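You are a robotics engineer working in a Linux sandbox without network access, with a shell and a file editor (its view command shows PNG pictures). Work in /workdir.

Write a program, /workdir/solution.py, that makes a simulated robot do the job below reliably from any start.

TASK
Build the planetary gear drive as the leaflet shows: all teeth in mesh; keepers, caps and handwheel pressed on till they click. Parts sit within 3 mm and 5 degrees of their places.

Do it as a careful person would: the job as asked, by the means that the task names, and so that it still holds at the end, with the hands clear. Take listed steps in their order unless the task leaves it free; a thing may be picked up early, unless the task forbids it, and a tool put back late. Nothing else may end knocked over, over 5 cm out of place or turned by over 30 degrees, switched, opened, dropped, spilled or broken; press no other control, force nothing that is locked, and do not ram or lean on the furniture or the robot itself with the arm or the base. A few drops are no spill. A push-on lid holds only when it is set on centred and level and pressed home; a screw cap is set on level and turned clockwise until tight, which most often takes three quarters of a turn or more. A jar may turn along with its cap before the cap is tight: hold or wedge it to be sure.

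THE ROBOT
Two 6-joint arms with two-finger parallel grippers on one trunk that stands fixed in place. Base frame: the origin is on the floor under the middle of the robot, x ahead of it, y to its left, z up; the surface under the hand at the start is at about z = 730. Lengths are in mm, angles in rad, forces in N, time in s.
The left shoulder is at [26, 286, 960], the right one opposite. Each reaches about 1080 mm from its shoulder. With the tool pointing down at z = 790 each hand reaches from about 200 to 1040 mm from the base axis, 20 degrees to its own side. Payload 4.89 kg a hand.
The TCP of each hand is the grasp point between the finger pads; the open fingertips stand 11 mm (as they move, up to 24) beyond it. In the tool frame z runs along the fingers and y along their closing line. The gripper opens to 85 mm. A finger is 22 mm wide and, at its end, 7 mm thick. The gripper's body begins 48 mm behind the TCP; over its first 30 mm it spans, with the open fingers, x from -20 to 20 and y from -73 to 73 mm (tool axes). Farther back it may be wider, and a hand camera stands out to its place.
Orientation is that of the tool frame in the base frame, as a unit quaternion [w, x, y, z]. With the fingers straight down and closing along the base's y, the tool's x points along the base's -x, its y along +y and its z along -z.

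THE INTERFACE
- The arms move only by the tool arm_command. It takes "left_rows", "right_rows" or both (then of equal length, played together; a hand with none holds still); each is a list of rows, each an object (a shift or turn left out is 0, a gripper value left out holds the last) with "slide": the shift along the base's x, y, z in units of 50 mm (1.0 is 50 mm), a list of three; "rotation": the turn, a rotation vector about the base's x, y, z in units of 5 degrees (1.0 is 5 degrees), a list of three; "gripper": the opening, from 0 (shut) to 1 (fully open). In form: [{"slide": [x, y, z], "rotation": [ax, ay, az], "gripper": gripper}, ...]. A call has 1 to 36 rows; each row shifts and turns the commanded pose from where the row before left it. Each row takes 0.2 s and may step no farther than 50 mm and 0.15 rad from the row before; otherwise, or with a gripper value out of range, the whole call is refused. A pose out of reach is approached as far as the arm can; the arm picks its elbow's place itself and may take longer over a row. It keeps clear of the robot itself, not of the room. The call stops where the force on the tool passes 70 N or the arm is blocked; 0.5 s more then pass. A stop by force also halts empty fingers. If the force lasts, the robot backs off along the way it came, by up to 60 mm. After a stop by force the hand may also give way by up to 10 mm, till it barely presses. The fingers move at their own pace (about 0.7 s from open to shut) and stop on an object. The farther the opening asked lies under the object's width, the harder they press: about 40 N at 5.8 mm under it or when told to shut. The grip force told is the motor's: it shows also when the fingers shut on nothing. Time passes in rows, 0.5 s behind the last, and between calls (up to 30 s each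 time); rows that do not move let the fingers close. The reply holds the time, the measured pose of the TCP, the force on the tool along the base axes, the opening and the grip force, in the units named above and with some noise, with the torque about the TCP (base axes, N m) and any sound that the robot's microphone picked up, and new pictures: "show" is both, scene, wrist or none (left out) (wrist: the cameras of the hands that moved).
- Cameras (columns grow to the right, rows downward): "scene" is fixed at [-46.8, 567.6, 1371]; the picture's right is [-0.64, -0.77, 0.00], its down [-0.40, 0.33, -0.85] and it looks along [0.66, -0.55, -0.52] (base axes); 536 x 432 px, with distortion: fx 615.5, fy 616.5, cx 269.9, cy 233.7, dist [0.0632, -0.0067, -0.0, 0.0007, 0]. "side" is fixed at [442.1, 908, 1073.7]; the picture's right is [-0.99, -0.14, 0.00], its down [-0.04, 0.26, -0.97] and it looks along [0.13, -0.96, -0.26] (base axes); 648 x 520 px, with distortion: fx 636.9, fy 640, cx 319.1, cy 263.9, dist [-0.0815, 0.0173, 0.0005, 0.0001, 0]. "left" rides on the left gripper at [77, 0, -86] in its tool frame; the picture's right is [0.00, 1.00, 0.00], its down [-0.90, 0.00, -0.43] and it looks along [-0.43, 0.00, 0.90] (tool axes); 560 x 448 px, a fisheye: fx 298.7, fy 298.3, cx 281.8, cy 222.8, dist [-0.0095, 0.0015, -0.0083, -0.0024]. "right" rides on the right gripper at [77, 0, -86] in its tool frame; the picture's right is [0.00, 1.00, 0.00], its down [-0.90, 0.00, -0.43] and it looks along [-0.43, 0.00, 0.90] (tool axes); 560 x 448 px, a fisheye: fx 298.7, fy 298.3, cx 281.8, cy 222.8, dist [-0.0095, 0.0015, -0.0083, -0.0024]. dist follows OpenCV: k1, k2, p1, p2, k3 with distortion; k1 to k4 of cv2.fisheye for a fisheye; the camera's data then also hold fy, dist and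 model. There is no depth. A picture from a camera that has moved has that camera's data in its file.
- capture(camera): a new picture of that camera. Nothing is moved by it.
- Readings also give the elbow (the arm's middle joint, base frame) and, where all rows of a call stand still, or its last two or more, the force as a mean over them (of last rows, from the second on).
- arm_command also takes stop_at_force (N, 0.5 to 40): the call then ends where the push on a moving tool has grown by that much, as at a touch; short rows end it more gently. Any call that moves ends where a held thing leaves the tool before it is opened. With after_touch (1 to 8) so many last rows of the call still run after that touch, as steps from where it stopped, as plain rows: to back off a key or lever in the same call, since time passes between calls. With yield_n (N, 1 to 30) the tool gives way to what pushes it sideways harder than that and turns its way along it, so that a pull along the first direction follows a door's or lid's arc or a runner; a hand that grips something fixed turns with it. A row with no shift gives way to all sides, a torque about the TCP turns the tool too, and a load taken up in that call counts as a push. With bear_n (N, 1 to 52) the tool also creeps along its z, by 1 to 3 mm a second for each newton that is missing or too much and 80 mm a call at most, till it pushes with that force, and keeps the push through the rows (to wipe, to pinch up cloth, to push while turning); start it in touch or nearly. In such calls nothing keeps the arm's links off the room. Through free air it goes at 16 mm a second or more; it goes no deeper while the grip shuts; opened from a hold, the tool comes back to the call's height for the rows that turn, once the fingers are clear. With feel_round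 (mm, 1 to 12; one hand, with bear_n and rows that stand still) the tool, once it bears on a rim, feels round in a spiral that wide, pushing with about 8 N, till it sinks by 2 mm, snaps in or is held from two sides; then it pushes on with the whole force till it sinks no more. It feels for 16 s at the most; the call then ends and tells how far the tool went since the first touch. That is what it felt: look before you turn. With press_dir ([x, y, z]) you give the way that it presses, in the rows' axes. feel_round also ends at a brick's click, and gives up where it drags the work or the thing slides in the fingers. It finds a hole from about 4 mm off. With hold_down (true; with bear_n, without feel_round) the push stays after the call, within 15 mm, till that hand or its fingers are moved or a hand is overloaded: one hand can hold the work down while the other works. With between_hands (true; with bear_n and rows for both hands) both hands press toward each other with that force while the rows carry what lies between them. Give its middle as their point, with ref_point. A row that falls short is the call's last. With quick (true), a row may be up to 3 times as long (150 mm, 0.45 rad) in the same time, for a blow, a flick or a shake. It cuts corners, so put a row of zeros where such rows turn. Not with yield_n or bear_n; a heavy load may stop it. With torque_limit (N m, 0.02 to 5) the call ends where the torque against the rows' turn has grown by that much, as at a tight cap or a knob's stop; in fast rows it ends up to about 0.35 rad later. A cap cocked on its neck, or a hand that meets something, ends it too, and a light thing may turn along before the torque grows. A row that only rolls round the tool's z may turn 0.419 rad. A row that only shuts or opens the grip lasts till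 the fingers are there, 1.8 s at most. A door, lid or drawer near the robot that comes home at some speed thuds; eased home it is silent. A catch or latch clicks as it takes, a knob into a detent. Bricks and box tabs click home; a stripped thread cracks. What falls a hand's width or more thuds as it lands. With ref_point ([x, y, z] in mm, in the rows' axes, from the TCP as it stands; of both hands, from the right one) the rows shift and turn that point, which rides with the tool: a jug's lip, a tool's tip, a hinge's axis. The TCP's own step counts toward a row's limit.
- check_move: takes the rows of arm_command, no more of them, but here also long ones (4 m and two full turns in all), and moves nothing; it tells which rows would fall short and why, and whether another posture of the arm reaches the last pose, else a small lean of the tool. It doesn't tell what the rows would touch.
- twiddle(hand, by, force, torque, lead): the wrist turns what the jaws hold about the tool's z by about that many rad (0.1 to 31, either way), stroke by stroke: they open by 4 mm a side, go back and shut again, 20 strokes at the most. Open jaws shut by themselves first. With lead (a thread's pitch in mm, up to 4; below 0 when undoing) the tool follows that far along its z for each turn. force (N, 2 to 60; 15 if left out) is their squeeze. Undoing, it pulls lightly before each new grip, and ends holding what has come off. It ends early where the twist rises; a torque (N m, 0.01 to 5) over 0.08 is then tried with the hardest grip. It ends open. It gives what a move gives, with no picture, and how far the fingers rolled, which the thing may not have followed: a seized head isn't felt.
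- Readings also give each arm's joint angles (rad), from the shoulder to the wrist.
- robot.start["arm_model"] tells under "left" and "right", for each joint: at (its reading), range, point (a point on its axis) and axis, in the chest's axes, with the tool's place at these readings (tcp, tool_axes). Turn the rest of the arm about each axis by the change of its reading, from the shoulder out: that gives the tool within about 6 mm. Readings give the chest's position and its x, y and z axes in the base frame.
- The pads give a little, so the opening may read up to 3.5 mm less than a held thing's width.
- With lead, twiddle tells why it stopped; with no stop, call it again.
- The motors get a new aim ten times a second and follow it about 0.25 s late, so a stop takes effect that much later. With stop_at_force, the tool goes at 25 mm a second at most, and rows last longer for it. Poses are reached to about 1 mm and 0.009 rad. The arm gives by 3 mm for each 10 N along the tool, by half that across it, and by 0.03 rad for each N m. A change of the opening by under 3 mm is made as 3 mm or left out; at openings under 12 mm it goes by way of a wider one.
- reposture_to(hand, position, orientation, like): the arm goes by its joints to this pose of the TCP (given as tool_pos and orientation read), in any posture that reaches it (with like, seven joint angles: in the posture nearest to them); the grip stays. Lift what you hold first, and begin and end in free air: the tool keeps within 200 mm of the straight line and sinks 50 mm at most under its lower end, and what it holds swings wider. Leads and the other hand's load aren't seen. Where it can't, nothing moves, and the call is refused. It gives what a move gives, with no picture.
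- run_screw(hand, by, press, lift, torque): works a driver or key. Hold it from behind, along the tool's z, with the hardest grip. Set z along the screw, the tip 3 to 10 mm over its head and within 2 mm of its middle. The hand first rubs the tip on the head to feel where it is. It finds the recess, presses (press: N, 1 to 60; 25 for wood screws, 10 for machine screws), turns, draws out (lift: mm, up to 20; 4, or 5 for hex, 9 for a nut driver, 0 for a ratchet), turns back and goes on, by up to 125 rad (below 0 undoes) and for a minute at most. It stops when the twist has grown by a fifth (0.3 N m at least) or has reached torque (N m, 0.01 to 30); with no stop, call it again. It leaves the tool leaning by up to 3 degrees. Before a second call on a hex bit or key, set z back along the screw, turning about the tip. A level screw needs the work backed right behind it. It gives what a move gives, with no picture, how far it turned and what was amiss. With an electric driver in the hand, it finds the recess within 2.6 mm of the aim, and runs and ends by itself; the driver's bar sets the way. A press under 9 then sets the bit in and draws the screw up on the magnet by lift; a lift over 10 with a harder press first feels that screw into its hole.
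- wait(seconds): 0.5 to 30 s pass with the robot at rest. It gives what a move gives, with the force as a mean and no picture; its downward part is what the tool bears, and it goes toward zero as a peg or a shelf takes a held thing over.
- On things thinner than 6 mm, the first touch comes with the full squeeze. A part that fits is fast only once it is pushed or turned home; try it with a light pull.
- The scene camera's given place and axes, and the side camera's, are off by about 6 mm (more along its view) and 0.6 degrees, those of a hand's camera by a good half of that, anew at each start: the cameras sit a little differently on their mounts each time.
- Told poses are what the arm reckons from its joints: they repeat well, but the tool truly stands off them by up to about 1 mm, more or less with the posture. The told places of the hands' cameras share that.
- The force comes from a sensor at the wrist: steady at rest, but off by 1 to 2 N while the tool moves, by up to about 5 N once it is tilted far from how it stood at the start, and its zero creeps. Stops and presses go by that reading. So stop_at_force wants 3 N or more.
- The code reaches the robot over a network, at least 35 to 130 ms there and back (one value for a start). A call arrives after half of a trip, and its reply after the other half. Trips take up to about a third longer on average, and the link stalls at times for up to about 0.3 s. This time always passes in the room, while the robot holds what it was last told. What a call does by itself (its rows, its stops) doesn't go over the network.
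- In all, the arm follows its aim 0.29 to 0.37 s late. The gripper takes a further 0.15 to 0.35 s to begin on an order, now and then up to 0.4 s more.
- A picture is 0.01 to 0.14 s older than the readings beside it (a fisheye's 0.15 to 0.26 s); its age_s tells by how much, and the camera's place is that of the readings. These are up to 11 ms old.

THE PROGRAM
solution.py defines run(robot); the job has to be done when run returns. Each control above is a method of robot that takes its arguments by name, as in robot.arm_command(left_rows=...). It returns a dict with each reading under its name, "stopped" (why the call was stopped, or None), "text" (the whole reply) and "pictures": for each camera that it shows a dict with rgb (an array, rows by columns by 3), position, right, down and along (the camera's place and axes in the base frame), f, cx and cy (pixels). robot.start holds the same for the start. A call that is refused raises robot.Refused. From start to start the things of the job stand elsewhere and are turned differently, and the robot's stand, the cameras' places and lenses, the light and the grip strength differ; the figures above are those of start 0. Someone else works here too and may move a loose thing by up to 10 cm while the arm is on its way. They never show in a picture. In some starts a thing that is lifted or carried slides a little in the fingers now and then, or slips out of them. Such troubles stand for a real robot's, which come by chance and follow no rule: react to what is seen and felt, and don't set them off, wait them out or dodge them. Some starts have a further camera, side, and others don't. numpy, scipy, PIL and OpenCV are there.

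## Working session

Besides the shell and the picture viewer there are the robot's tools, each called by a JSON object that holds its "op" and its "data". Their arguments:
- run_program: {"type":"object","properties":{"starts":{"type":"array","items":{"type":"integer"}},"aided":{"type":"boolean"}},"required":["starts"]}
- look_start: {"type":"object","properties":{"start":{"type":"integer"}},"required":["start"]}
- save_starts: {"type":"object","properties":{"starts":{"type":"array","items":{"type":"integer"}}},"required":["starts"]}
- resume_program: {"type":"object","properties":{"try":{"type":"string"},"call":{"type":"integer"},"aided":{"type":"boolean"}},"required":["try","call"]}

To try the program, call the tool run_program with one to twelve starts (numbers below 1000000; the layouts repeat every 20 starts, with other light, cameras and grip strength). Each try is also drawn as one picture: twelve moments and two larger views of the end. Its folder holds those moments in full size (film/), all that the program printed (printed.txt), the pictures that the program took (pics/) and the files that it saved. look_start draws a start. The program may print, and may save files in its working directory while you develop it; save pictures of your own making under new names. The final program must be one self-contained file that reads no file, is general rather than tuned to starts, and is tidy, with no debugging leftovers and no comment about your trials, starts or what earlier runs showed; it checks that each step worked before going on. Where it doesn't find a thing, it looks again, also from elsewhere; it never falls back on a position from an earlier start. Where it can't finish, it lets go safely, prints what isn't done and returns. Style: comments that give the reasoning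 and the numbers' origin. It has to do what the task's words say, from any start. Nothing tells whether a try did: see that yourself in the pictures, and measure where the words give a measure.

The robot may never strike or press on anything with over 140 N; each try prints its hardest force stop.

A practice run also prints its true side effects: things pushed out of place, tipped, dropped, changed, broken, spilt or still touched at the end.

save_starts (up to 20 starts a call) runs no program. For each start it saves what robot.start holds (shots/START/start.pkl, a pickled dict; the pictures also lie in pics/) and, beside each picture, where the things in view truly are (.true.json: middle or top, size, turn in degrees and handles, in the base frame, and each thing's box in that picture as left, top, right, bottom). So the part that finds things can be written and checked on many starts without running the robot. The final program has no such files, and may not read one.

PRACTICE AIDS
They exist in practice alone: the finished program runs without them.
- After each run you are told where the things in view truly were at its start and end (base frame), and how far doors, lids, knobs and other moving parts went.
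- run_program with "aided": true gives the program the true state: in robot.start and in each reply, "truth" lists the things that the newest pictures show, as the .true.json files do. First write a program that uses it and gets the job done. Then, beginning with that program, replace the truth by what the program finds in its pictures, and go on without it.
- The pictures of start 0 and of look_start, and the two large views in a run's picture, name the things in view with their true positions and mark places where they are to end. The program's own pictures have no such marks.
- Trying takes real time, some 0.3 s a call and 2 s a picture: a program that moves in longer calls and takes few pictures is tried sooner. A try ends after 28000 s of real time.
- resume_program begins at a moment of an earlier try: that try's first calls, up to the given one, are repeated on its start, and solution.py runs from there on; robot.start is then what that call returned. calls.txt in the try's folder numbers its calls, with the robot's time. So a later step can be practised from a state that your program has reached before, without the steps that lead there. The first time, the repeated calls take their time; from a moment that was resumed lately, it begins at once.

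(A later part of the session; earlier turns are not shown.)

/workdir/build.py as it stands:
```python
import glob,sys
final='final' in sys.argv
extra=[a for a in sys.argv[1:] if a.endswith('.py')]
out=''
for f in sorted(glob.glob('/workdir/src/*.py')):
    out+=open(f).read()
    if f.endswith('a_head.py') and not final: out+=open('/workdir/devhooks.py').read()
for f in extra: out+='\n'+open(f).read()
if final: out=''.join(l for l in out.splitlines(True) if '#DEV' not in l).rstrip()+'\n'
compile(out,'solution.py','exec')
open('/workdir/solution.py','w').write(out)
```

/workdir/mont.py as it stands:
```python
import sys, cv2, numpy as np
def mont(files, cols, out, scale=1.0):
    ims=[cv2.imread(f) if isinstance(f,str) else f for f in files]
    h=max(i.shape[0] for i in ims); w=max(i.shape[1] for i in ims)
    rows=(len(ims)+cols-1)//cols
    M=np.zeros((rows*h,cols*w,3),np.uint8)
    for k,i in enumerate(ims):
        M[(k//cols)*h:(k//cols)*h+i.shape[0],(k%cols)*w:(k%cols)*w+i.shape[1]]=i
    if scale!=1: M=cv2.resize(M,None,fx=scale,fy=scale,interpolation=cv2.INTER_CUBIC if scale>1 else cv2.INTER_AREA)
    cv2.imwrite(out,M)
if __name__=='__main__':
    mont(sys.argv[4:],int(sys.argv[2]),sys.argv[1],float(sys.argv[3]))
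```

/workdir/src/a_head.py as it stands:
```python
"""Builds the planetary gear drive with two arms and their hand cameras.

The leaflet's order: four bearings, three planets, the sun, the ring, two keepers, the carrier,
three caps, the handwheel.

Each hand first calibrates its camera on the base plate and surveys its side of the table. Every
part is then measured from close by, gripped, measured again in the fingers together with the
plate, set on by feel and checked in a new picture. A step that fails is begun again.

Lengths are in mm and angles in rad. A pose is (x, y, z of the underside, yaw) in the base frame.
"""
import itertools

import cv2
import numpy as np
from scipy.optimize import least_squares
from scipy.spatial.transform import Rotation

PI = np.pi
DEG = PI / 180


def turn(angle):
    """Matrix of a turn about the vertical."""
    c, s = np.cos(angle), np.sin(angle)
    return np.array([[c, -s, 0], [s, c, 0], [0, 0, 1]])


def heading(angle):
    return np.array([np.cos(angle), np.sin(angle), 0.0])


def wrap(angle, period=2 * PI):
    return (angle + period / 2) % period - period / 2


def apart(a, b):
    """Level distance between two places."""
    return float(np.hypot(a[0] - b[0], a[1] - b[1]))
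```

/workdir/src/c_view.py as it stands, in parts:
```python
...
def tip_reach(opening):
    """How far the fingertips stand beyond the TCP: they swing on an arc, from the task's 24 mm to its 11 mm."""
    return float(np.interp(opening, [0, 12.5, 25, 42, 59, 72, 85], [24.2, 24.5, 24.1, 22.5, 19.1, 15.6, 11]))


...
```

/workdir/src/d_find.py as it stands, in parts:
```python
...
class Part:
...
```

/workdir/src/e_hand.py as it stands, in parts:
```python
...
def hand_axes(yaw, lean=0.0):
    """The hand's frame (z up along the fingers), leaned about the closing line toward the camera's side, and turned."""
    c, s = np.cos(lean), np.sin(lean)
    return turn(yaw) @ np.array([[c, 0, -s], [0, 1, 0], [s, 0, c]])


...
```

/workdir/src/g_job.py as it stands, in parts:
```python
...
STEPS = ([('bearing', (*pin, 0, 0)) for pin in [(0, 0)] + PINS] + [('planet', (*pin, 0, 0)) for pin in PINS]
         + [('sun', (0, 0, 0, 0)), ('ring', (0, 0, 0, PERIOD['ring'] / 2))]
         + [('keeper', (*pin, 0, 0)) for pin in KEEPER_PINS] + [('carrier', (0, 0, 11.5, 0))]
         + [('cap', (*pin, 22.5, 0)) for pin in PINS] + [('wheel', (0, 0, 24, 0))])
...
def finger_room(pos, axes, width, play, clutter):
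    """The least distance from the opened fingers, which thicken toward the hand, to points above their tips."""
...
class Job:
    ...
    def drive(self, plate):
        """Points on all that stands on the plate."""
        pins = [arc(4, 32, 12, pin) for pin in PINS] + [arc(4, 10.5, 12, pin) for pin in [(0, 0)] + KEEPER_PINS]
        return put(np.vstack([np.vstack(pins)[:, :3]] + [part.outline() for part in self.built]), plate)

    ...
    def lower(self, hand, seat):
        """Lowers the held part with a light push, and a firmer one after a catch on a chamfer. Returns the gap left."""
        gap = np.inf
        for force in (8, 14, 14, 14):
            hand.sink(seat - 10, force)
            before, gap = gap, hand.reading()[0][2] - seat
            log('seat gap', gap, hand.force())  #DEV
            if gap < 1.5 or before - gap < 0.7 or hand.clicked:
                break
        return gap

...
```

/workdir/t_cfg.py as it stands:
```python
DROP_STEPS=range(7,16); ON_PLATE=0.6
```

```bash
cd /workdir && for r in runs/014_* runs/013_* runs/025_* runs/024_start10; do [ -f $r/trace.txt ] && echo "$(basename $r): $(sed -n '/STEP 15 /,$p' $r/trace.txt | grep -E 'seat gap|pressed|feel_round|fingertips' | sed 's/# *[0-9. ]*//; s/seat gap/g/' | cut -c1-44 | tr '\n' '|')"; done
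```

```text
014_start18: g 2.44 [0.6 0.4 1.8]|g 2.34 [0.5 0.  1.7]|pressed wheel [ 1.07  0.55 -4.06] False|fingertips [1.12 0.28 0.27] True|
014_start19: g 2.1 [-0.3  0.9  0.9]|g 2.1 [-0.3  0.7  1.7]|pressed wheel [0.3  0.04 1.  ] True|
014_start20: g 10.03 [ 0.4 -0.3 -0.1]|g 2.33 [0.5 0.7 1.2]|g 2.23 [0.7 0.8 1.9]|pressed wheel [0.15 0.12 1.03] True|
014_start21: g 2.34 [-0.4  0.3  1.3]|g 2.34 [-0.4  0.2  1.2]|pressed wheel [0.28 0.12 0.84] True|
014_start22: g 2.72 [-0.2  0.7  0.8]|g 2.72 [-0.4  1.1  0.8]|pressed wheel [ 1.44  0.66 -3.58] False|fingertips [ 0.5   1.38 -0.01] True|
014_start23: g 2.07 [-0.8 -0.1  1.2]|g 2.07 [-1.   0.2  1.2]|pressed wheel [ 0.88  0.5  -4.43] False|fingertips [0.23 0.58 0.09] True|
014_start24: g 2.09 [0.2 0.2 3.2]|g 1.99 [ 0.  -0.2  2.8]|pressed wheel [ 1.35  0.56 -5.11] False|fingertips [ 1.07  0.11 -0.02] True|
014_start26: g 10.86 [-0.2 -0.1  0.4]|g 8.86 [ 0.3 -0.4  0.1]|g 3.46 [ 0.1 -0.5  1.2]|g 2.56 [ 0.  -0.3  0.5]|pressed wheel [ 0.06  0.26 -0.24] True|
014_start27: g 2.4 [-0.8 -0.5  1.6]|g 2.3 [-0.5 -0.7  2.2]|pressed wheel [0.34 0.44 0.6 ] True|
014_start28: g 10.42 [-0.2  0.   0.9]|g 2.62 [-0.3 -0.1  1.7]|g 2.52 [-0.5 -0.5  2.5]|pressed wheel [ 0.49  0.41 -3.48] True|
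014_start30: g 2.89 [-0.1  0.1  2. ]|g 2.89 [0.6 0.  1.4]|pressed wheel [-0.11  0.18  0.29] True|
014_start35: g 2.53 [1.3 0.7 1.1]|g 2.43 [0.5 1.1 1.3]|pressed wheel [ 0.85  0.06 -3.67] True|
013_start11: g 10.43 [-0.2 -0.7  1.3]|g 9.43 [-0.2 -0.1  0.4]|g 2.33 [-0.1 -0.1  2.7]|g 1.93 [ 0.  -0.5  2.7]|pressed wheel [ 0.59 -0.33 -3.07] True|
013_start12: g 1.54 [ 0.  -0.4  2.1]|g 1.54 [ 0.1 -0.4  1.7]|pressed wheel [ 0.67 -0.34  0.34] True|
013_start13: g 9.26 [0.1 0.  1.2]|g 1.26 [-0.1  0.4  1. ]|pressed wheel [ 0.25 -0.29  0.06] True|
013_start14: g 10.23 [ 0.3 -0.4 -0.1]|g 2.33 [ 0.2 -0.5  1.3]|g 2.33 [ 0.4 -0.6  1. ]|pressed wheel [0.36 0.02 1.23] True|
013_start16: g 2.19 [-0.9 -0.3  1.5]|g 2.19 [-1.1 -0.1  1.7]|pressed wheel [ 0.97  0.28 -2.81] True|
013_start17: g 2.55 [-0.4 -0.3  1.2]|g 2.45 [-0.5 -0.4  1.6]|pressed wheel [ 0.26  0.43 -3.95] True|
025_start6: g 2.18 [0.2 0.2 1.2]|g 2.18 [0.2 0.1 1.6]|pressed wheel [ 0.8   0.25 -3.72] True|
024_start10: g 2.32 [1.  0.9 1.7]|g 2.32 [1.  0.8 2.2]|pressed wheel [0.67 0.17 1.22] True|
```

```bash
cd /workdir && cat t_fake.py; cat st.sh; echo "DROP_STEPS=range(16); ON_PLATE=0.5" > t_cfg.py; python3 build.py t_fake.py t_cfg.py
```

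```text
_set_on = Job.set_on
_done = set()
def _fake(self, hand, place, side):
    """Development only: lets go of the part on the way, once for each chosen step."""
    k = len(self.built)
    if k in _done or k not in DROP_STEPS:
        return _set_on(self, hand, place, side)
    _done.add(k)
    rng = np.random.default_rng(int(hand.pos[0] * 10) + k)
    goal = compose(hand.plate, place.pose)
    way = np.r_[goal[:2] - hand.load.pose[:2] - hand.pos[:2], 0]; n = max(int(np.ceil(np.linalg.norm(way) / 40)), 1)
    at = int(rng.integers(max(n - 3, 0), n + 1)) if rng.random() < ON_PLATE else int(rng.integers(0, max(n - 3, 1)))
    rows = [{'slide': (way / n / 50).tolist()} for _ in range(min(n, at + 3))] + [{'slide': [0, 0, 0]}] * 3
    rows[at] = dict(rows[at], gripper=min((hand.width() + 14) / 85, 1))
    hand.send(rows); hand.send([{'slide': [0, 0, 0]}] * 3); hand.follow(1)
    hand.grip(hand.asked)
    log('FAKE DROP', place.kind, at, n)
    raise Trouble('fake drop')
Job.set_on = _fake
#!/bin/bash
# st.sh RUN : the stray story
grep -E "^# (STEP|FAKE|TROUBLE|stray|set down|spot|blobs|NOT AT)" runs/$1/trace.txt | sed -n "/STEP ${2:-0} /,/STEP ${3:-99} /p" | sed 's/  */ /g' | cut -c3-${4:-170}
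```

{"op": "run_program", "data": {"starts": [100,103,108,115]}}

```text
start 100: the program ran to its end; ended at 1886 s after 1033 calls; force stops 0; side effects: none; picture: runs/029_start100/film.png
truly, at the start (base frame, mm): ball bearing middle [614.0, 181.0, 735.0], turned 120.0 degrees; ball bearing middle [763.0, -57.0, 735.0], turned -80.0 degrees; ball bearing middle [479.0, 103.0, 735.0], turned -42.0 degrees; ball bearing middle [447.0, -228.0, 735.0], turned -120.0 degrees; planet gear middle [588.0, -167.0, 736.0], turned 30.0 degrees; planet gear middle [793.0, 72.0, 736.0], turned 77.0 degrees; planet gear middle [716.0, 351.0, 736.0], turned 88.0 degrees; sun gear middle [503.0, 266.0, 747.0], turned 26.0 degrees; ring gear middle [743.0, 213.0, 736.0], turned -100.0 degrees; planet carrier middle [719.0, -325.0, 735.0], turned -111.0 degrees; pin cap middle [515.0, 40.0, 736.0], turned -169.0 degrees; pin cap middle [473.0, 12.0, 736.0], turned -160.0 degrees; pin cap middle [766.0, -233.0, 736.0], turned 82.0 degrees; ribbed handwheel middle [752.0, -168.0, 738.0], turned -95.0 degrees; ring keeper middle [620.0, -332.0, 740.0], turned -124.0 degrees; ring keeper middle [815.0, -217.0, 740.0], turned 174.0 degrees
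truly, at the end (base frame, mm): ball bearing middle [666.0, 10.0, 743.0], turned 49.0 degrees; ball bearing middle [605.0, -25.0, 743.0], turned -8.0 degrees; ball bearing middle [625.0, 10.0, 743.0], turned -127.0 degrees; ball bearing middle [605.0, 45.0, 743.0], turned -112.0 degrees; planet gear middle [605.0, -25.0, 744.0], turned 121.0 degrees; planet gear middle [605.0, 45.0, 744.0], turned -97.0 degrees; planet gear middle [666.0, 10.0, 744.0], turned -47.0 degrees; sun gear middle [625.0, 10.0, 755.0], turned 31.0 degrees; ring gear middle [626.0, 10.0, 744.0], turned -128.0 degrees; planet carrier middle [636.0, 10.0, 754.0], turned -90.0 degrees; pin cap middle [605.0, -25.0, 767.0], turned 168.0 degrees; pin cap middle [605.0, 45.0, 767.0], turned -163.0 degrees; pin cap middle [666.0, 10.0, 767.0], turned -131.0 degrees; ribbed handwheel middle [625.0, 10.0, 770.0], turned 29.0 degrees; ring keeper middle [625.0, 93.0, 749.0], turned -121.0 degrees; ring keeper middle [625.0, -73.0, 749.0], turned 136.0 degrees
Step 1: fake drop.
Step 2: fake drop.
Step 3: fake drop.
Step 4: fake drop.
Step 5: fake drop.
Step 6: fake drop.
Step 7: fake drop.
Step 8: fake drop.
Step 9: fake drop.
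Step 10: fake drop.
Step 11: fake drop.
Step 12: fake drop.
Step 13: fake drop.
Step 14: fake drop.
Step 15: fake drop.
Step 16: fake drop.
The drive is built.

start 103: the program ran to its end; ended at 1658 s after 866 calls; force stops 0; side effects: none; picture: runs/029_start103/film.png
truly, at the start (base frame, mm): ball bearing middle [614.0, 175.0, 735.0], turned -1.0 degrees; ball bearing middle [656.0, -128.0, 735.0], turned -48.0 degrees; ball bearing middle [492.0, -117.0, 735.0], turned 101.0 degrees; ball bearing middle [450.0, -180.0, 735.0], turned -157.0 degrees; planet gear middle [451.0, -36.0, 736.0], turned -47.0 degrees; planet gear middle [504.0, 246.0, 736.0], turned 107.0 degrees; planet gear middle [591.0, 284.0, 736.0], turned 126.0 degrees; sun gear middle [387.0, 89.0, 747.0], turned 99.0 degrees; ring gear middle [732.0, 251.0, 736.0], turned -94.0 degrees; planet carrier middle [787.0, -83.0, 735.0], turned -180.0 degrees; pin cap middle [550.0, -196.0, 736.0], turned 50.0 degrees; pin cap middle [727.0, -229.0, 736.0], turned -17.0 degrees; pin cap middle [706.0, -273.0, 736.0], turned 7.0 degrees; ribbed handwheel middle [801.0, -212.0, 738.0], turned -86.0 degrees; ring keeper middle [452.0, 53.0, 740.0], turned -110.0 degrees; ring keeper middle [639.0, -211.0, 740.0], turned 21.0 degrees
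truly, at the end (base frame, mm): ball bearing middle [666.0, 10.0, 743.0], turned -3.0 degrees; ball bearing middle [758.0, -580.0, 741.0], turned -79.0 degrees; ball bearing middle [626.0, 10.0, 743.0], turned 77.0 degrees; ball bearing middle [606.0, 45.0, 743.0], turned -105.0 degrees; planet gear middle [451.0, -36.0, 736.0], turned -47.0 degrees; planet gear middle [504.0, 246.0, 736.0], turned 107.0 degrees; planet gear middle [591.0, 284.0, 736.0], turned 126.0 degrees; sun gear middle [387.0, 89.0, 747.0], turned 99.0 degrees; ring gear middle [732.0, 251.0, 736.0], turned -94.0 degrees; planet carrier middle [787.0, -83.0, 735.0], turned -180.0 degrees; pin cap middle [550.0, -196.0, 736.0], turned 50.0 degrees; pin cap middle [727.0, -229.0, 736.0], turned -17.0 degrees; pin cap middle [717.0, -288.0, 736.0], turned 12.0 degrees; ribbed handwheel middle [801.0, -212.0, 738.0], turned -86.0 degrees; ring keeper middle [452.0, 53.0, 740.0], turned -110.0 degrees; ring keeper middle [639.0, -211.0, 740.0], turned 21.0 degrees
Step 1: fake drop.
Step 1: the fingers closed to 13 mm on the bearing.
Step 2: fake drop.
Step 3: fake drop.
Stopped: no bearing was found. Not fitted: bearing, planet, planet, planet, sun, ring, keeper, keeper, carrier, cap, cap, cap, wheel.

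start 108: the program ran to its end; ended at 1823 s after 982 calls; force stops 0; side effects: none; picture: runs/029_start108/film.png
truly, at the start (base frame, mm): ball bearing middle [505.0, -298.0, 735.0], turned 116.0 degrees; ball bearing middle [875.0, -226.0, 735.0], turned -148.0 degrees; ball bearing middle [802.0, -152.0, 735.0], turned 151.0 degrees; ball bearing middle [829.0, -249.0, 735.0], turned -51.0 degrees; planet gear middle [621.0, 213.0, 736.0], turned 78.0 degrees; planet gear middle [673.0, 351.0, 736.0], turned -135.0 degrees; planet gear middle [581.0, 94.0, 736.0], turned 39.0 degrees; sun gear middle [894.0, 66.0, 747.0], turned -90.0 degrees; ring gear middle [842.0, 283.0, 736.0], turned 80.0 degrees; planet carrier middle [623.0, -206.0, 735.0], turned 179.0 degrees; pin cap middle [836.0, 132.0, 736.0], turned -9.0 degrees; pin cap middle [831.0, -334.0, 736.0], turned 170.0 degrees; pin cap middle [548.0, -90.0, 736.0], turned 128.0 degrees; ribbed handwheel middle [704.0, -379.0, 738.0], turned -50.0 degrees; ring keeper middle [745.0, -169.0, 740.0], turned 170.0 degrees; ring keeper middle [571.0, -2.0, 740.0], turned 6.0 degrees
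truly, at the end (base frame, mm): ball bearing middle [725.0, 11.0, 743.0], turned 124.0 degrees; ball bearing middle [705.0, -25.0, 743.0], turned -90.0 degrees; ball bearing middle [705.0, 46.0, 743.0], turned -148.0 degrees; ball bearing middle [766.0, 10.0, 743.0], turned 18.0 degrees; planet gear middle [705.0, 46.0, 744.0], turned 21.0 degrees; planet gear middle [766.0, 11.0, 744.0], turned 117.0 degrees; planet gear middle [705.0, -24.0, 744.0], turned -1.0 degrees; sun gear middle [725.0, 11.0, 755.0], turned 93.0 degrees; ring gear middle [726.0, 11.0, 744.0], turned -44.0 degrees; planet carrier middle [720.0, 2.0, 754.0], turned 149.0 degrees; pin cap middle [907.0, 55.0, 738.0], turned 92.0 degrees; pin cap middle [705.0, 46.0, 767.0], turned 166.0 degrees; pin cap middle [766.0, 10.0, 767.0], turned -78.0 degrees; ribbed handwheel middle [704.0, -379.0, 738.0], turned -50.0 degrees; ring keeper middle [725.0, 93.0, 749.0], turned 172.0 degrees; ring keeper middle [725.0, -73.0, 749.0], turned 78.0 degrees
Step 1: fake drop.
Step 2: fake drop.
Step 3: fake drop.
Step 3: the right arm: stopped in row 14 (right hand): the held thing left the tool; the commanded pose is now the measured one.
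Step 4: fake drop.
Step 5: fake drop.
Step 6: fake drop.
Step 7: fake drop.
Step 8: fake drop.
Step 9: fake drop.
Step 10: fake drop.
Step 11: fake drop.
Step 12: fake drop.
Step 13: fake drop.
Step 14: fake drop.
Step 15: fake drop.
Step 15: the left arm: stopped in row 8 (left hand): the held thing left the tool; the commanded pose is now the measured one.
Step 15: the left arm: it fell short.
Step 15: the left arm: it fell short.
Step 15: the left arm: it fell short.
Step 15: the left arm: it fell short.
Step 15: the left arm: it fell short.
Step 15: the left arm: it fell short.
Step 15: the left arm: it fell short.
Step 15: the left arm: it fell short.
Stopped: the cap could not be fitted. Not fitted: cap, wheel.

start 115: the program ran to its end; ended at 2406 s after 1312 calls; force stops 0; side effects: none; picture: runs/029_start115/film.png
truly, at the start (base frame, mm): ball bearing middle [461.0, -162.0, 735.0], turned 43.0 degrees; ball bearing middle [759.0, -95.0, 735.0], turned -138.0 degrees; ball bearing middle [442.0, -336.0, 735.0], turned -46.0 degrees; ball bearing middle [431.0, -43.0, 735.0], turned 130.0 degrees; planet gear middle [374.0, 271.0, 736.0], turned 36.0 degrees; planet gear middle [471.0, 144.0, 736.0], turned 161.0 degrees; planet gear middle [587.0, 149.0, 736.0], turned -31.0 degrees; sun gear middle [710.0, 24.0, 747.0], turned -40.0 degrees; ring gear middle [716.0, 175.0, 736.0], turned -90.0 degrees; planet carrier middle [732.0, -334.0, 735.0], turned -171.0 degrees; pin cap middle [305.0, -16.0, 736.0], turned 146.0 degrees; pin cap middle [442.0, 82.0, 736.0], turned 63.0 degrees; pin cap middle [705.0, -75.0, 736.0], turned -114.0 degrees; ribbed handwheel middle [617.0, -388.0, 738.0], turned 115.0 degrees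; ring keeper middle [657.0, -179.0, 740.0], turned -111.0 degrees; ring keeper middle [412.0, 33.0, 740.0], turned -5.0 degrees
truly, at the end (base frame, mm): ball bearing middle [616.0, -39.0, 743.0], turned 161.0 degrees; ball bearing middle [555.0, -74.0, 743.0], turned -144.0 degrees; ball bearing middle [575.0, -39.0, 743.0], turned -129.0 degrees; ball bearing middle [555.0, -4.0, 743.0], turned 131.0 degrees; planet gear middle [616.0, -39.0, 744.0], turned 24.0 degrees; planet gear middle [555.0, -4.0, 744.0], turned 168.0 degrees; planet gear middle [555.0, -74.0, 744.0], turned 72.0 degrees; sun gear middle [575.0, -39.0, 755.0], turned -30.0 degrees; ring gear middle [575.0, -39.0, 744.0], turned 154.0 degrees; planet carrier middle [570.0, -48.0, 754.0], turned 150.0 degrees; pin cap middle [555.0, -74.0, 767.0], turned -52.0 degrees; pin cap middle [555.0, -4.0, 767.0], turned -52.0 degrees; pin cap middle [615.0, -39.0, 767.0], turned -115.0 degrees; ribbed handwheel middle [575.0, -39.0, 770.0], turned -167.0 degrees; ring keeper middle [575.0, 44.0, 749.0], turned -34.0 degrees; ring keeper middle [575.0, -122.0, 749.0], turned -58.0 degrees
Step 1: fake drop.
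Step 2: fake drop.
Step 3: fake drop.
Step 4: fake drop.
Step 4: the fingers closed to 13 mm on the bearing.
Step 5: fake drop.
Step 6: fake drop.
Step 7: fake drop.
Step 8: fake drop.
Step 9: fake drop.
Step 10: fake drop.
Step 11: fake drop.
Step 12: fake drop.
Step 13: fake drop.
Step 14: fake drop.
Step 14: the cap stuck 7 mm above its seat.
Step 14: the cap stuck 8 mm above its seat.
Step 15: fake drop.
Step 15: the fingers closed to 0 mm on the cap.
Step 15: the fingers closed to 2 mm on the cap.
Step 15: the right arm: it fell short.
Step 15: the fingers closed to 8 mm on the cap.
Step 15: the right arm: it fell short.
Step 15: the fingers closed to 7 mm on the cap.
Step 15: the fingers closed to 6 mm on the cap.
Step 15: the fingers closed to 0 mm on the cap.
Step 16: fake drop.
The drive is built.
```

```bash
cd /workdir && cp keep/final_027.py solution.py && ./st.sh 029_start108 14 16 200 | tail -32
```

```text
blobs [675.48 10.16] [([903.0, 54.0], 0.98), ([915.0, 56.0], 0.28)]
stray cap [907.14 55.48 737.42] axis [-1. -0.08 -0.06] [0.79 0.23]
stray grip [893.47 54.47 757.13] [-175.77 -45. 45. ] 16 6.0 cost 3.72 room 50.0
TROUBLE the left arm: it fell short
blobs [867.14 55.48] [([905.0, 56.0], 1.0)]
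stray cap [906.68 55.51 738.07] axis [-1. -0.09 -0.05] [0.81 0.22]
stray grip [893.02 54.32 756.78] [-175.02 -45. 45. ] 16 6.0 cost 3.35 room 50.0
TROUBLE the left arm: it fell short
blobs [866.68 55.51] [([904.0, 56.0], 1.0)]
stray cap [908.02 55.55 736.58] axis [ 0.03 -0.01 1. ] [0.79 0.17]
stray grip [904.81 51.57 758.23] [-132. -15. -15.] 16 6.0 cost 1.92 room 50.0
TROUBLE the left arm: it fell short
blobs [868.02 55.55] [([905.0, 54.0], 1.0)]
stray cap [905.93 55.62 739.21] axis [-1. -0.07 -0.05] [0.79 0.21]
stray grip [892.27 54.58 756.92] [-175.64 -45. 45. ] 16 6.0 cost 3.29 room 50.0
TROUBLE the left arm: it fell short
blobs [865.93 55.62] [([905.0, 55.0], 1.0)]
stray cap [906.93 55.56 737.86] axis [-0.99 -0.1 -0.03] [0.79 0.22]
stray grip [893.29 54.22 756.57] [-174.39 -45. 45. ] 16 6.0 cost 3.4 room 50.0
TROUBLE the left arm: it fell short
blobs [866.93 55.56] [([905.0, 56.0], 1.0)]
stray cap [906.97 55.41 737.74] axis [-0.99 -0.09 -0.06] [0.8 0.21]
stray grip [893.31 54.23 757.45] [-175.04 -45. 45. ] 16 6.0 cost 3.81 room 50.0
TROUBLE the left arm: it fell short
blobs [866.97 55.41] [([905.0, 55.0], 1.0)]
stray cap [906.77 55.49 738.01] axis [-1. -0.07 -0.05] [0.79 0.22]
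stray grip [893.09 54.56 756.72] [-176.1 -45. 45. ] 16 6.0 cost 3.36 room 50.0
TROUBLE the left arm: it fell short
blobs [866.77 55.49] [([904.0, 55.0], 1.0)]
stray cap [906.49 55.55 738.36] axis [-1. -0.06 -0.06] [0.79 0.23]
stray grip [892.8 54.73 757.07] [-176.57 -45. 45. ] 16 6.0 cost 3.44 room 50.0
TROUBLE the left arm: it fell short
```

```bash
cd /workdir && ./st.sh 029_start103 2 5 170 | tail -60 | cut -c1-150
```

```text
set down [ 460.03 -140. 734.47] [ 0.1 -0.4 1.8]
blobs [ 420.03 -140. ] [([459.0, -142.0], 1.0)]
stray bearing [ 461. -141.23 735.07] axis [ 0.03 -0.04 -1. ] [0.63 0.4 ]
STEP 3 after call 540
blobs [586.14 10.24] [([505.0, 88.0], 0.38), ([516.0, 41.0], 0.37), ([526.0, 4.0], 0.3), ([531.0, 49.0], 0.29), ([517.0, 76.0], 0.25)]
stray bearing [512.98 94.77 785.7 ] axis [-0.95 0. -0.31] [-0.21 0.01]
stray bearing [530. 43.27 741.56] axis [ 0.95 -0.01 0.31] [-0.35 -0.01]
stray bearing [537.47 11.34 743.47] axis [0.96 0.01 0.27] [-0.36 0.22]
blobs [576.14 10.24] [([472.0, 227.0], 0.47), ([465.0, 243.0], 0.39), ([457.0, 218.0], 0.31)]
stray bearing [483.32 236.45 741.17] axis [0.98 0. 0.18] [-0.35 0.06]
stray bearing [475.32 245.01 788.28] axis [-0.95 0.08 -0.31] [-0.16 -0.07]
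stray bearing [470.9 220.1 792.02] axis [-0.96 0.02 -0.29] [-0.1 -0.06]
blobs [686.14 120.24] [([574.0, 316.0], 0.71), ([567.0, 332.0], 0.52), ([609.0, 133.0], 0.4), ([592.0, 238.0], 0.4), ([666.0, 241.0], 0.26)]
stray bearing [569.69 304.73 740.65] axis [-0.99 0.07 -0.12] [-0.35 -0.01]
stray bearing [575.93 331.18 787.57] axis [-0.95 0.05 -0.29] [-0.18 -0.05]
stray bearing [625.13 107.23 748.85] axis [ 0.02 0.99 -0.12] [-0.24 0.06]
blobs [686.14 -99.76] [([599.0, 39.0], 0.45)]
stray bearing [605.41 44.1 751.43] axis [-0.41 -0.63 0.67] [-0.01 0.1 ]
blobs [516.14 120.24] [([802.0, 245.0], 0.25)]
stray bearing [803.02 250.73 740.88] axis [ 0.99 -0.03 0.15] [-0.21 0.11]
blobs [516.14 -99.76] [([433.0, -6.0], 0.57), ([428.0, 10.0], 0.27)]
stray bearing [438.65 0.99 788.51] axis [0.96 0.1 0.26] [-0.21 -0.09]
stray bearing [455.33 10.49 779.07] axis [-0.85 -0.42 -0.32] [-0.01 -0.12]
blobs [356.14 120.24] [([664.0, 256.0], 0.31)]
stray bearing [663.67 243.56 740.42] axis [-0.99 -0.07 -0.08] [-0.29 0.13]
blobs [356.14 -99.76] []
blobs [686.14 340.24] [([572.0, 534.0], 0.38), ([675.0, 287.0], 0.32), ([572.0, 567.0], 0.31)]
stray bearing [594.79 549.4 762.75] axis [ 0.02 -0.87 -0.49] [0.03 0.04]
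stray bearing [664.39 267.88 745.13] axis [-1. 0.07 -0.07] [-0.28 0.08]
stray bearing [549.52 565.81 741.58] axis [0.99 0.09 0.1 ] [0.06 0.14]
blobs [ 686.14 -319.76] [([577.0, -122.0], 0.81), ([601.0, -228.0], 0.5), ([596.0, -211.0], 0.33), ([622.0, -89.0], 0.29), ([671.0, -100.0], 0.27)]
stray bearing [ 583.99 -123.72 788.89] axis [ 0.94 -0.08 0.32] [-0.15 -0.11]
stray bearing [ 602.31 -223.54 780.31] axis [ 0.99 -0.02 0.15] [-0.31 -0.08]
stray bearing [ 619.98 -218.76 779.34] axis [ 0.95 -0.01 0.32] [-0.01 -0.07]
blobs [516.14 340.24] []
blobs [ 516.14 -319.76] [([394.0, -113.0], 0.49), ([394.0, -96.0], 0.28), ([619.0, -89.0], 0.28)]
stray bearing [ 395.48 -112.68 786.42] axis [-0.97 0.02 -0.23] [-0.28 -0.08]
stray bearing [405.13 -89.55 782.23] axis [ 0.95 -0.02 0.3 ] [-0.21 -0.02]
stray bearing [629.38 -76.39 741.06] axis [-0.97 -0. -0.22] [-0.09 -0.06]
blobs [356.14 340.24] []
blobs [ 356.14 -319.76] []
blobs [746.14 190.24] [([698.0, 194.0], 0.5), ([719.0, 185.0], 0.46), ([659.0, 289.0], 0.44), ([683.0, 205.0], 0.33), ([627.0, 411.0], 0.3), ([736.0, 
stray bearing [688.91 201.01 741.29] axis [-0.6 -0.66 -0.45] [-0.23 0.11]
stray bearing [705.65 190.56 741.75] axis [-0.38 -0.76 -0.53] [-0.29 0.06]
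stray bearing [667.59 280.84 740.79] axis [-0.92 0.34 -0.17] [-0.3 0.07]
blobs [ 746.14 -169.76] [([671.0, -115.0], 0.32)]
stray bearing [ 683.53 -113.39 784.6 ] axis [-0.94 0.01 -0.35] [-0.17 -0.03]
blobs [576.14 190.24] []
blobs [ 576.14 -169.76] []
blobs [416.14 190.24] []
blobs [ 416.14 -169.76] [([625.0, -79.0], 0.27)]
stray bearing [628.98 -76.59 740.98] axis [-0.98 0.01 -0.19] [-0.09 -0.06]
blobs [746.14 410.24] [([667.0, 421.0], 0.5)]
stray bearing [665.64 447.93 746.71] axis [-0.01 -1. -0.08] [0.74 0.04]
blobs [ 746.14 -389.76] [([630.0, -175.0], 0.49)]
stray bearing [ 632.6 -210.48 752.01] axis [-0.99 0. -0.13] [-0. 0.09]
blobs [576.14 410.24] []
blobs [ 576.14 -389.76] []
blobs [416.14 410.24] []
blobs [ 416.14 -389.76] []
```

```bash
cd /workdir && sed -n '/STEP 14 /,$p' runs/029_start108/trace.txt | grep -n "" | grep -B7 -m1 "fell short" | cut -c1-420; echo ....; sed -n '/STEP 14 /,$p' runs/029_start108/trace.txt | grep -E "^# (STEP|FAKE|TROUBLE|stray|set down|spot|drag)" | head -8 | cut -c1-200; echo; cat devhooks.py | head -40
```

```text
81:869 t1645 l n3  pos[854.4    9.2  817.29] yaw0 F[-0.2, -0.5, 0.3] M[0.03, -0.02, -0.02] w85.3 g0 
82:870 t1646 l n1  pos[854.4    9.3  817.29] yaw0 F[-0.1, -0.4, 0.3] M[0.03, -0.01, -0.02] w85.3 g0 
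83:   view 298
84:# stray cap [907.14  55.48 737.42] axis [-1.   -0.08 -0.06] [0.79 0.23]
85:# stray grip [893.47  54.47 757.13] [-175.77  -45.     45.  ] 16 6.0 cost 3.72 room 50.0
86:871 t1650 l n26  pos[859.    15.7  819.59] yaw0 F[-0.2, -0.3, -0.3] M[0.01, -0.04, -0.02] w27.5 g0 left hand out of reach, approached as far as the arm can: row 4 (row 4: joint 3 at its end (1 is at the shoulder); short by 3.0 mm and 0.105 rad)
87:872 t1652 l n4  pos[859.    15.7  819.59] yaw-176 F[0.2, -0.2, -0.4] M[0.02, 0.01, -0.03] w27.5 g0 
88:# TROUBLE the left arm: it fell short
....
# STEP 14 after call 821
# FAKE DROP cap 1 6
# TROUBLE fake drop
# stray cap [823.93  91.79 738.95] axis [-0.01 -1.   -0.03] [0.71 0.32]
# stray grip [823.93  91.79 764.34] [-90.48   0.    45.  ] 16 6.0 cost 5.78 room 27.78
# spot [720. 200. 730.] 37.0
# TROUBLE the left arm: stopped in row 8 (left hand): the held thing left the tool; the commanded pose is now the measured one
# stray cap [907.14  55.48 737.42] axis [-1.   -0.08 -0.06] [0.79 0.23]

import pickle as _pk, re as _re, atexit as _ae
np.set_printoptions(precision=2, suppress=True, linewidth=200)
_KEPT = []; _TR = open('trace.txt', 'w'); _N = [0]; TAG = ['']
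def keep(hand, pic):
    _KEPT.append(1)
    with open('views.pkl', 'ab') as f:
        _pk.dump(dict(n=len(_KEPT) - 1, call=_N[0], side=hand.side, tag=TAG[0], pic=dict(pic, rgb=cv2.imencode('.png', pic['rgb'])[1]), width=hand.width(), mount=hand.mount, lift=hand.lift, plate=hand.plate, truth=hand.reply.get('truth')), f)
    _TR.write('   view %d\n' % (len(_KEPT) - 1))
def note(hand, rows, options):
    _N[0] += 1; r = hand.reply; s = hand.side
    extra = [l for l in r['text'].split('\n') if not _re.match(r'(t:|left_|right_|chest|left joints allow|right joints allow)', l)]
    _TR.write('%d t%.0f %s n%d %s pos%s yaw%.0f F%s M%s w%.1f g%.0f %s\n' % (_N[0], r['t'], s[0], len(rows), {k: v for k, v in options.items() if k != 'show'} or '', hand.reading()[0], np.degrees(hand.yaw), r[s + '_ft_force'], r[s + '_moment'], hand.width(), r[s + '_grip_force'], ' | '.join(extra)))
    _TR.flush()
def log(*a):
    _TR.write('# ' + ' '.join(str(np.round(x, 2)) if isinstance(x, (float, np.ndarray, np.floating)) else str(x) for x in a) + '\n'); _TR.flush()
def checkpoint(job, k):
    hs = [{a: b for a, b in h.__dict__.items() if a not in ('robot', 'reply', 'load')} for h in job.hands]
    b = dict(job.bench.__dict__, loose=[(p.kind, p.pose, p.quality) for p in job.bench.loose])
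    del b['points']
    b['wood'] = b['wood'].astype(np.float16); b['looks'] = b['looks'].astype(np.float16); b['rise'] = b['rise'].astype(np.float32)
    import gzip
    _pk.dump((hs, b, [(p.kind, p.pose) for p in job.built], _N[0]), gzip.open('state%d.gz' % k, 'wb'))
    log('STEP', k, 'after call', _N[0])
def restore(job, path):
    import gzip
    hs, b, built, n = _pk.load(gzip.open(path, 'rb')); _N[0] = n
    for h, d in zip(job.hands, hs): h.__dict__.update(d)
    job.plate = job.hands[0].plate; job.bench.__dict__.update(b); job.bench.loose = [Part(*p) for p in b['loose']]
    for a in ('wood', 'looks', 'rise'): setattr(job.bench, a, b[a].astype(float))
    job.built = [Part(*p) for p in built]
```

```bash
cd /workdir && ./st.sh 029_start115 14 15 170 | grep -v "^blobs" | cut -c1-150
```

```text
STEP 14 after call 923
FAKE DROP cap 6 7
TROUBLE fake drop
stray cap [526.89 -19.25 746.88] axis [-0.96 -0.18 -0.2 ] [0.75 0.24]
stray grip [530.82 -18.51 766.27] [190.55 0. 45. ] 16 1.5 cost 7.61 room -3.84
stray cap [528.4 -27.35 746.34] axis [-0.97 -0.22 -0.09] [0.8 0.25]
stray grip [518.91 -29.32 770.13] [191.68 -30. 45. ] 16 3 cost 6.56 room -1.73
stray cap [529.55 -31.22 746.98] axis [ 0.98 0.2 -0.03] [0.83 0.32]
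stray grip [527.59 -31.62 772.37] [11.42 0. 45. ] 16 1.5 cost 7.34 room -1.19
stray cap [530.69 -33.9 746.55] axis [ 0.98 0.18 -0.03] [0.82 0.33]
stray grip [526.76 -34.61 767.94] [10.2 0. 45. ] 16 1.5 cost 7.21 room -0.69
stray cap [530.01 -37.7 746.9 ] axis [ 0.99 0.17 -0.01] [0.81 0.33]
stray grip [530.01 -37.7 772.28] [ 9.9 0. 45. ] 16 1.5 cost 6.84 room 0.32
TROUBLE the fingers closed to 0 mm on the cap
stray cap [531.49 -42.8 746.6 ] axis [ 0.98 0.18 -0.02] [0.8 0.31]
stray grip [527.55 -43.52 771.99] [10.35 0. 45. ] 16 1.5 cost 7.88 room 0.45
stray cap [531.97 -41.56 746.37] axis [ 0.99 0.17 -0. ] [0.82 0.33]
stray grip [528.03 -42.25 771.75] [ 9.92 0. 45. ] 16 1.5 cost 7.81 room 0.54
TROUBLE the fingers closed to 2 mm on the cap
TROUBLE the right arm: it fell short
stray cap [532.24 -36.16 747.06] axis [ 0.98 0.19 -0.02] [0.83 0.31]
stray grip [528.32 -36.93 772.45] [11.03 0. 45. ] 16 1.5 cost 8.17 room 0.16
stray cap [531.85 -42. 747.44] axis [ 0.99 0.17 -0.01] [0.81 0.32]
stray grip [527.91 -42.68 770.83] [ 9.89 0. 45. ] 16 1.5 cost 7.39 room 0.57
TROUBLE the fingers closed to 8 mm on the cap
TROUBLE the right arm: it fell short
stray cap [532.86 -41.86 747.05] axis [ 0.98 0.17 -0.02] [0.82 0.31]
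stray grip [526.95 -42.9 772.44] [ 9.98 0. 45. ] 16 1.5 cost 8.47 room 1.17
TROUBLE the fingers closed to 7 mm on the cap
stray cap [533.42 -42.78 746.33] axis [ 0.99 0.17 -0.01] [0.81 0.32]
stray grip [527.51 -43.79 771.72] [ 9.74 0. 45. ] 16 1.5 cost 8.31 room 0.02
stray cap [531.53 -41.06 746.69] axis [ 0.98 0.18 -0.02] [0.82 0.32]
stray grip [527.6 -41.79 772.08] [10.5 0. 45. ] 16 1.5 cost 8.0 room 0.25
TROUBLE the fingers closed to 6 mm on the cap
stray cap [531.99 -43.24 746.62] axis [ 0.98 0.19 -0.02] [0.82 0.32]
stray grip [528.06 -43.97 772.01] [10.65 0. 45. ] 16 1.5 cost 7.96 room -0.05
stray cap [531.19 -40.73 747.02] axis [ 0.98 0.18 -0.01] [0.81 0.31]
stray grip [527.26 -41.47 772.41] [10.63 0. 45. ] 16 1.5 cost 7.76 room 0.03
TROUBLE the fingers closed to 0 mm on the cap
stray cap [530.82 -38.9 746.23] axis [ 0.16 -0.18 -0.97] [0.82 0.17]
stray grip [521.18 -37.95 769.02] [174.33 -30. 45. ] 16 3 cost 12.6 room 2.05
spot [ 400. -120. 730.] 37.07
set down [ 400.24 -120.18 740.37] [ 0.1 -2.5 1.7]
stray cap [ 402.18 -123.24 735.86] axis [-0. 0.01 -1. ] [0.66 0.59]
stray grip [ 414.55 -117.35 756.57] [ 25.46 -45. 45. ] 16 6.0 cost 9.36 room 50.0
spot [ 400. -120. 730.] 39.7
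set down [ 400. -120.18 741.42] [ 0.1 -2.7 2.3]
stray cap [ 400.06 -124.44 738.21] axis [ 0. 1. -0.04] [0.7 0.37]
stray grip [ 400.15 -110.74 756.92] [ 89.64 -45. 45. ] 16 6.0 cost 3.23 room 50.0
spot [ 400. -120. 730.] 39.81
set down [ 400.03 -120.15 741.22] [ 0.2 -2.6 1.6]
stray cap [ 400.01 -121.59 736.02] axis [0.04 0.04 1. ] [0.68 0.37]
STEP 15 after call 1266
```

```bash
cd /workdir && grep -B7 -m1 "right arm: it fell short" runs/029_start115/trace.txt | cut -c1-230; echo ....; sed -n '/STEP 13 /,/STEP 14 /p' runs/029_start115/trace.txt | grep -E "^# (FAKE|TROUBLE|stray|set down|gripped|held|aim|seat|after|hover)" | sed 's/  */ /g' | cut -c1-170 | tail -28; cat t_res2.py t_res_at.py
```

```text
   view 362
1046 t1921 r n1  pos[529.   -41.   775.93] yaw10 F[-0.1, -0.4, 0.0] M[0.08, -0.04, 0.01] w19.2 g0 
# TROUBLE the fingers closed to 2 mm on the cap
1047 t1922 r n1  pos[529.   -40.9  776.03] yaw10 F[0.1, -0.3, 0.0] M[0.06, -0.02, 0.0] w19.2 g0 
   view 363
1048 t1924 r n4  pos[528.8  -41.   810.83] yaw10 F[0.6, -0.3, 0.0] M[0.06, 0.06, -0.01] w19.2 g0 
1049 t1925 r n4  pos[528.8  -41.   810.73] yaw10 F[0.5, -0.4, 0.0] M[0.05, 0.05, 0.01] w19.2 g0 
# TROUBLE the right arm: it fell short
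....
# seat gap 7.41 [-0.3 0.4 2.7]
# seat gap 6.91 [-0.3 0. 2.1]
# seated cap [-2.09 0.18 6.91]
# TROUBLE the cap stuck 7 mm above its seat
# after cap [-1.86 -0.17 0. 0. ] 0.36 0.0
# stray cap [465. 74.52 736.45] axis [-0.08 0.08 0.99] [0.66 0.27]
# hover cap [464.52 74.8 730. 0. ] near-over [1.2 0.17 0. 0. ] 0.49
# gripped 15.5 held [ 1.81 0.37 -26.44 -0. ] moved [0.4 0.22 0. 0. ] 0.41
# held [-0.05 0.18 0. 0. ] 0.34 0.34 15.5
# aim [551.59 -4.52 786.94 -0. ] reading-aim [ 0.21 0.62 12.79] plate change [-0.57 0.36 -0. 0. ]
# seat gap 7.89 [-0.8 0.1 2.8]
# seat gap 7.79 [-0.9 0.1 2.9]
# seat gap 7.79 [-1. -0.3 2.6]
# seat gap 7.69 [0.2 0.2 1.9]
# seated cap [-1.99 0.42 7.69]
# TROUBLE the cap stuck 8 mm above its seat
# after cap [-2.06 0.42 0. 0. ] 0.36 0.0
# stray cap [463.71 74.84 738.57] axis [1. 0. 0.06] [0.72 0.42]
# stray grip [477.42 74.86 757.28] [ 0.08 -45. 41.61] 16 6.0 cost 2.78 room 14.68
# set down [439.85 119.98 740.84] [ 3. -0.5 -1.8]
# stray cap [439.45 121.6 735.77] axis [0.04 0.01 1. ] [0.69 0.38]
# hover cap [439.39 122.44 730. 0. ] near-over [-0.17 -0.83 0. 0. ] 0.62
# gripped 16.0 held [ -0.42 0.32 -27.38 -0. ] moved [0. 0.45 0. 0. ] 0.44
# held [-0. 0.05 0. -0. ] 0.29 0.29 16.0
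# aim [553.88 -5.03 787.71 -0. ] reading-aim [-0.08 -0.57 12.61] plate change [-0.6 -0.24 -0.17 0. ]
# seat gap -0.29 [ 0.7 0.8 -1.6]
# seated cap [ 0.22 -0.27 -0.29]
# after cap [0. 0.54 0. 0. ] 0.42 0.99
def run(robot):
    job = Job(robot); restore(job, RESUME)
    for h in job.hands: h.follow(1); h.parked = True; h.asked = h.width()
    job.bench.loose = [p for p in job.bench.loose if p.kind != LOST]
    try:
        job.assemble()
    except (Trouble, GiveUp) as trouble:
        print('Not done:', trouble)
    job.leave()
RESUME='/workdir/runs/022_start6/state14.gz'; LOST='cap'
```

```bash
cd /workdir && grep -E "^10(4[2-5]) " runs/029_start115/trace.txt | cut -c1-330; grep -hE "stopped" runs/029_*/trace.txt | grep -v "as much as was asked" | grep -v "^#" | cut -c1-60,100-260; grep -n "FAKE DROP cap" -A12 runs/029_start115/trace.txt | tail -13 | cut -c1-110; grep -n "FAKE DROP cap" -A40 runs/029_start108/trace.txt | grep -B3 "held thing left" | tail -5 | cut -c1-110
```

```text
1042 t1913 r n2  pos[527.9  -42.2  800.73] yaw10 F[0.1, -0.9, 0.2] M[0.12, 0.0, 0.01] w19.2 g0 
1043 t1916 r n11 {'stop_at_force': 6} pos[527.5  -42.7  772.13] yaw10 F[-0.2, -1.1, -0.1] M[0.16, -0.06, 0.02] w19.2 g0 
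1044 t1918 r n1  pos[528.8  -42.1  777.23] yaw10 F[0.9, -0.8, 6.5] M[0.05, 0.0, 0.0] w2.5 g2 
1045 t1920 r n1  pos[529.1  -40.7  777.13] yaw10 F[-0.3, -0.3, 1.7] M[0.1, -0.02, 0.0] w6.0 g0 stopped in row 1 (right hand): the held thing left the tool; the commanded pose is now the measured one
144 t276 r n5 {'bear_n': 12, 'feel_round': 2.5} pos[766.4   0.08, 0.04, 0.01] w21.6 g42 the right tool went since the first touch: [-0.3, -0.8, -29.7] | stopped in row 5 (right hand): it sank and bears again, or is held f
181 t342 r n15  pos[ 722.3  -263.9   837.09] yaw-12 F[0.6, 0 stopped in row 14 (right hand): the held thing left the tool; the commanded pose is now the measured one
854 t1620 l n8  pos[720.1  218.4  836.79] yaw-90 F[0.5, -0.7pped in row 8 (left hand): the held thing left the tool; the commanded pose is now the measured one
629 t1159 r n5 {'bear_n': 12, 'feel_round': 2.5} pos[575.4  M[0.06, -0.05, 0.0] w25.5 g35 the right tool went since the first touch: [-0.4, -0.4, -8.2] | heard: snap | stopped in row 5 (right hand): it sank and bears agai
1045 t1920 r n1  pos[529.1  -40.7  777.13] yaw10 F[-0.3, -0.ped in row 1 (right hand): the held thing left the tool; the commanded pose is now the measured one
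1080 t1981 r n1  pos[528.9  -42.3  777.53] yaw10 F[0.1, -0.9ped in row 1 (right hand): the held thing left the tool; the commanded pose is now the measured one
1102 t2017 r n1  pos[528.   -44.   776.53] yaw10 F[0.4, -0.7ed in row 1 (right hand): the held thing left the tool; the commanded pose is now the measured one
1603:# FAKE DROP cap 6 7
1604-# TROUBLE fake drop
1605-937 t1724 r n1  pos[555.5  -74.   806.03] yaw-0 F[-0.3, -0.9, 0.0] M[0.13, -0.06, 0.01] w6.0 g0 
1606-   view 322
1607-938 t1725 r n2  pos[555.2  -74.   806.93] yaw-0 F[-0.4, -0.4, 0.0] M[0.06, -0.07, 0.02] w6.0 g0 
1608-939 t1727 r n2  pos[554.9  -74.7  828.53] yaw-0 F[0.1, -0.4, -0.3] M[0.06, 0.0, 0.01] w85.2 g0 
1609-940 t1728 r n1  pos[554.8  -74.7  828.53] yaw0 F[0.0, -0.5, 0.2] M[0.08, -0.01, 0.0] w85.2 g0 
1610-   view 323
1611-# after cap [-1.52 -0.35  0.    0.  ] 0.34 0.0
1612-941 t1730 r n4  pos[494.4  -51.4  913.93] yaw0 F[0.3, -0.7, -0.5] M[0.11, 0.02, 0.01] w85.2 g0 
1613-942 t1731 r n1  pos[494.6  -51.4  913.83] yaw0 F[0.3, -0.3, -0.3] M[0.05, 0.02, 0.0] w85.2 g0 
1614-   view 324
1615-# blobs [418.03 -51.14] [([528.0, -20.0], 1.0)]
1450-# spot [720. 200. 730.] 37.0
1451-853 t1618 l n5  pos[824.2   92.5  836.49] yaw-90 F[0.4, -0.5, -0.1] M[0.03, 0.05, -0.01] w14.7 g27 
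1452-854 t1620 l n8  pos[720.1  218.4  836.79] yaw-90 F[0.5, -0.7, 0.8] M[0.09, 0.05, -0.06] w1.3 g0 stopped i
1453-855 t1622 l n4  pos[720.2  218.5  836.69] yaw-90 F[0.7, -0.6, 1.0] M[0.1, 0.06, -0.08] w6.7 g0 
1454-# TROUBLE the left arm: stopped in row 8 (left hand): the held thing left the tool; the commanded pose is
```

```bash
cd /workdir && cat > /tmp/bay.py <<'EOF'
import sys; sys.path.insert(0,'/workdir')
exec(open('/workdir/dev.py').read())
plate=np.array([575.,0,738,0])
job=Job.__new__(Job); job.built=[Part(k,p) for k,p in STEPS[:14]]
clutter=job.drive(plate)
for r in (40,43,46):
  print('r',r)
  for a in range(0,91,15):
    mid=plate[:3]+[-r,0,8.3]; ax=heading(a*DEG)
    cl=clutter[np.linalg.norm(clutter-mid,axis=1)<58]
    def best(width,yaw,shal,leans,asides):
        b=-9
        for y in (yaw,yaw+PI):
          for lean in leans:
            for s in shal:
              for aside in (asides if lean==0 else [0]):
                axes=hand_axes(y,lean*DEG); pos=mid+axes@[aside,0,tip_reach(width)-5]+[0,0,s]
                b=max(b,finger_room(pos,axes,width,1.5,cl))
        return b
    print('  axis',a,'side(<=3) %.1f'%best(16,a*DEG,(0,3),(0,-15,-30,-45),range(-8,9,2)),'side(6) %.1f'%best(16,a*DEG,(6,),(0,),range(-8,9,2)),'end(7) %.1f'%best(13,a*DEG+PI/2,(7,),(0,),range(-8,9,2)))
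EOF
python3 /tmp/bay.py
```

```text
r 40
  axis 0 side(<=3) 1.9 side(6) 2.1 end(7) 1.2
  axis 15 side(<=3) -0.7 side(6) -0.0 end(7) 2.4
  axis 30 side(<=3) -1.8 side(6) -0.6 end(7) 0.9
  axis 45 side(<=3) -2.2 side(6) -1.4 end(7) 0.3
  axis 60 side(<=3) -1.1 side(6) -0.1 end(7) 1.3
  axis 75 side(<=3) 0.3 side(6) 1.5 end(7) 0.8
  axis 90 side(<=3) 0.5 side(6) 0.7 end(7) 2.1
r 43
  axis 0 side(<=3) 1.9 side(6) 2.5 end(7) 3.1
  axis 15 side(<=3) -0.2 side(6) -0.2 end(7) 1.6
  axis 30 side(<=3) -0.2 side(6) 0.9 end(7) 2.3
  axis 45 side(<=3) -0.4 side(6) 0.5 end(7) 2.4
  axis 60 side(<=3) 0.6 side(6) 1.4 end(7) 2.7
  axis 75 side(<=3) 0.9 side(6) 1.3 end(7) 1.5
  axis 90 side(<=3) 0.4 side(6) 1.6 end(7) 2.5
r 46
  axis 0 side(<=3) 1.9 side(6) 2.1 end(7) 0.5
  axis 15 side(<=3) -0.6 side(6) 0.2 end(7) 0.8
  axis 30 side(<=3) 0.1 side(6) 1.3 end(7) 1.0
  axis 45 side(<=3) 1.1 side(6) 2.3 end(7) 2.4
  axis 60 side(<=3) 0.2 side(6) 0.2 end(7) 2.1
  axis 75 side(<=3) -2.0 side(6) -0.8 end(7) 2.1
  axis 90 side(<=3) -2.6 side(6) -1.4 end(7) 2.1
```

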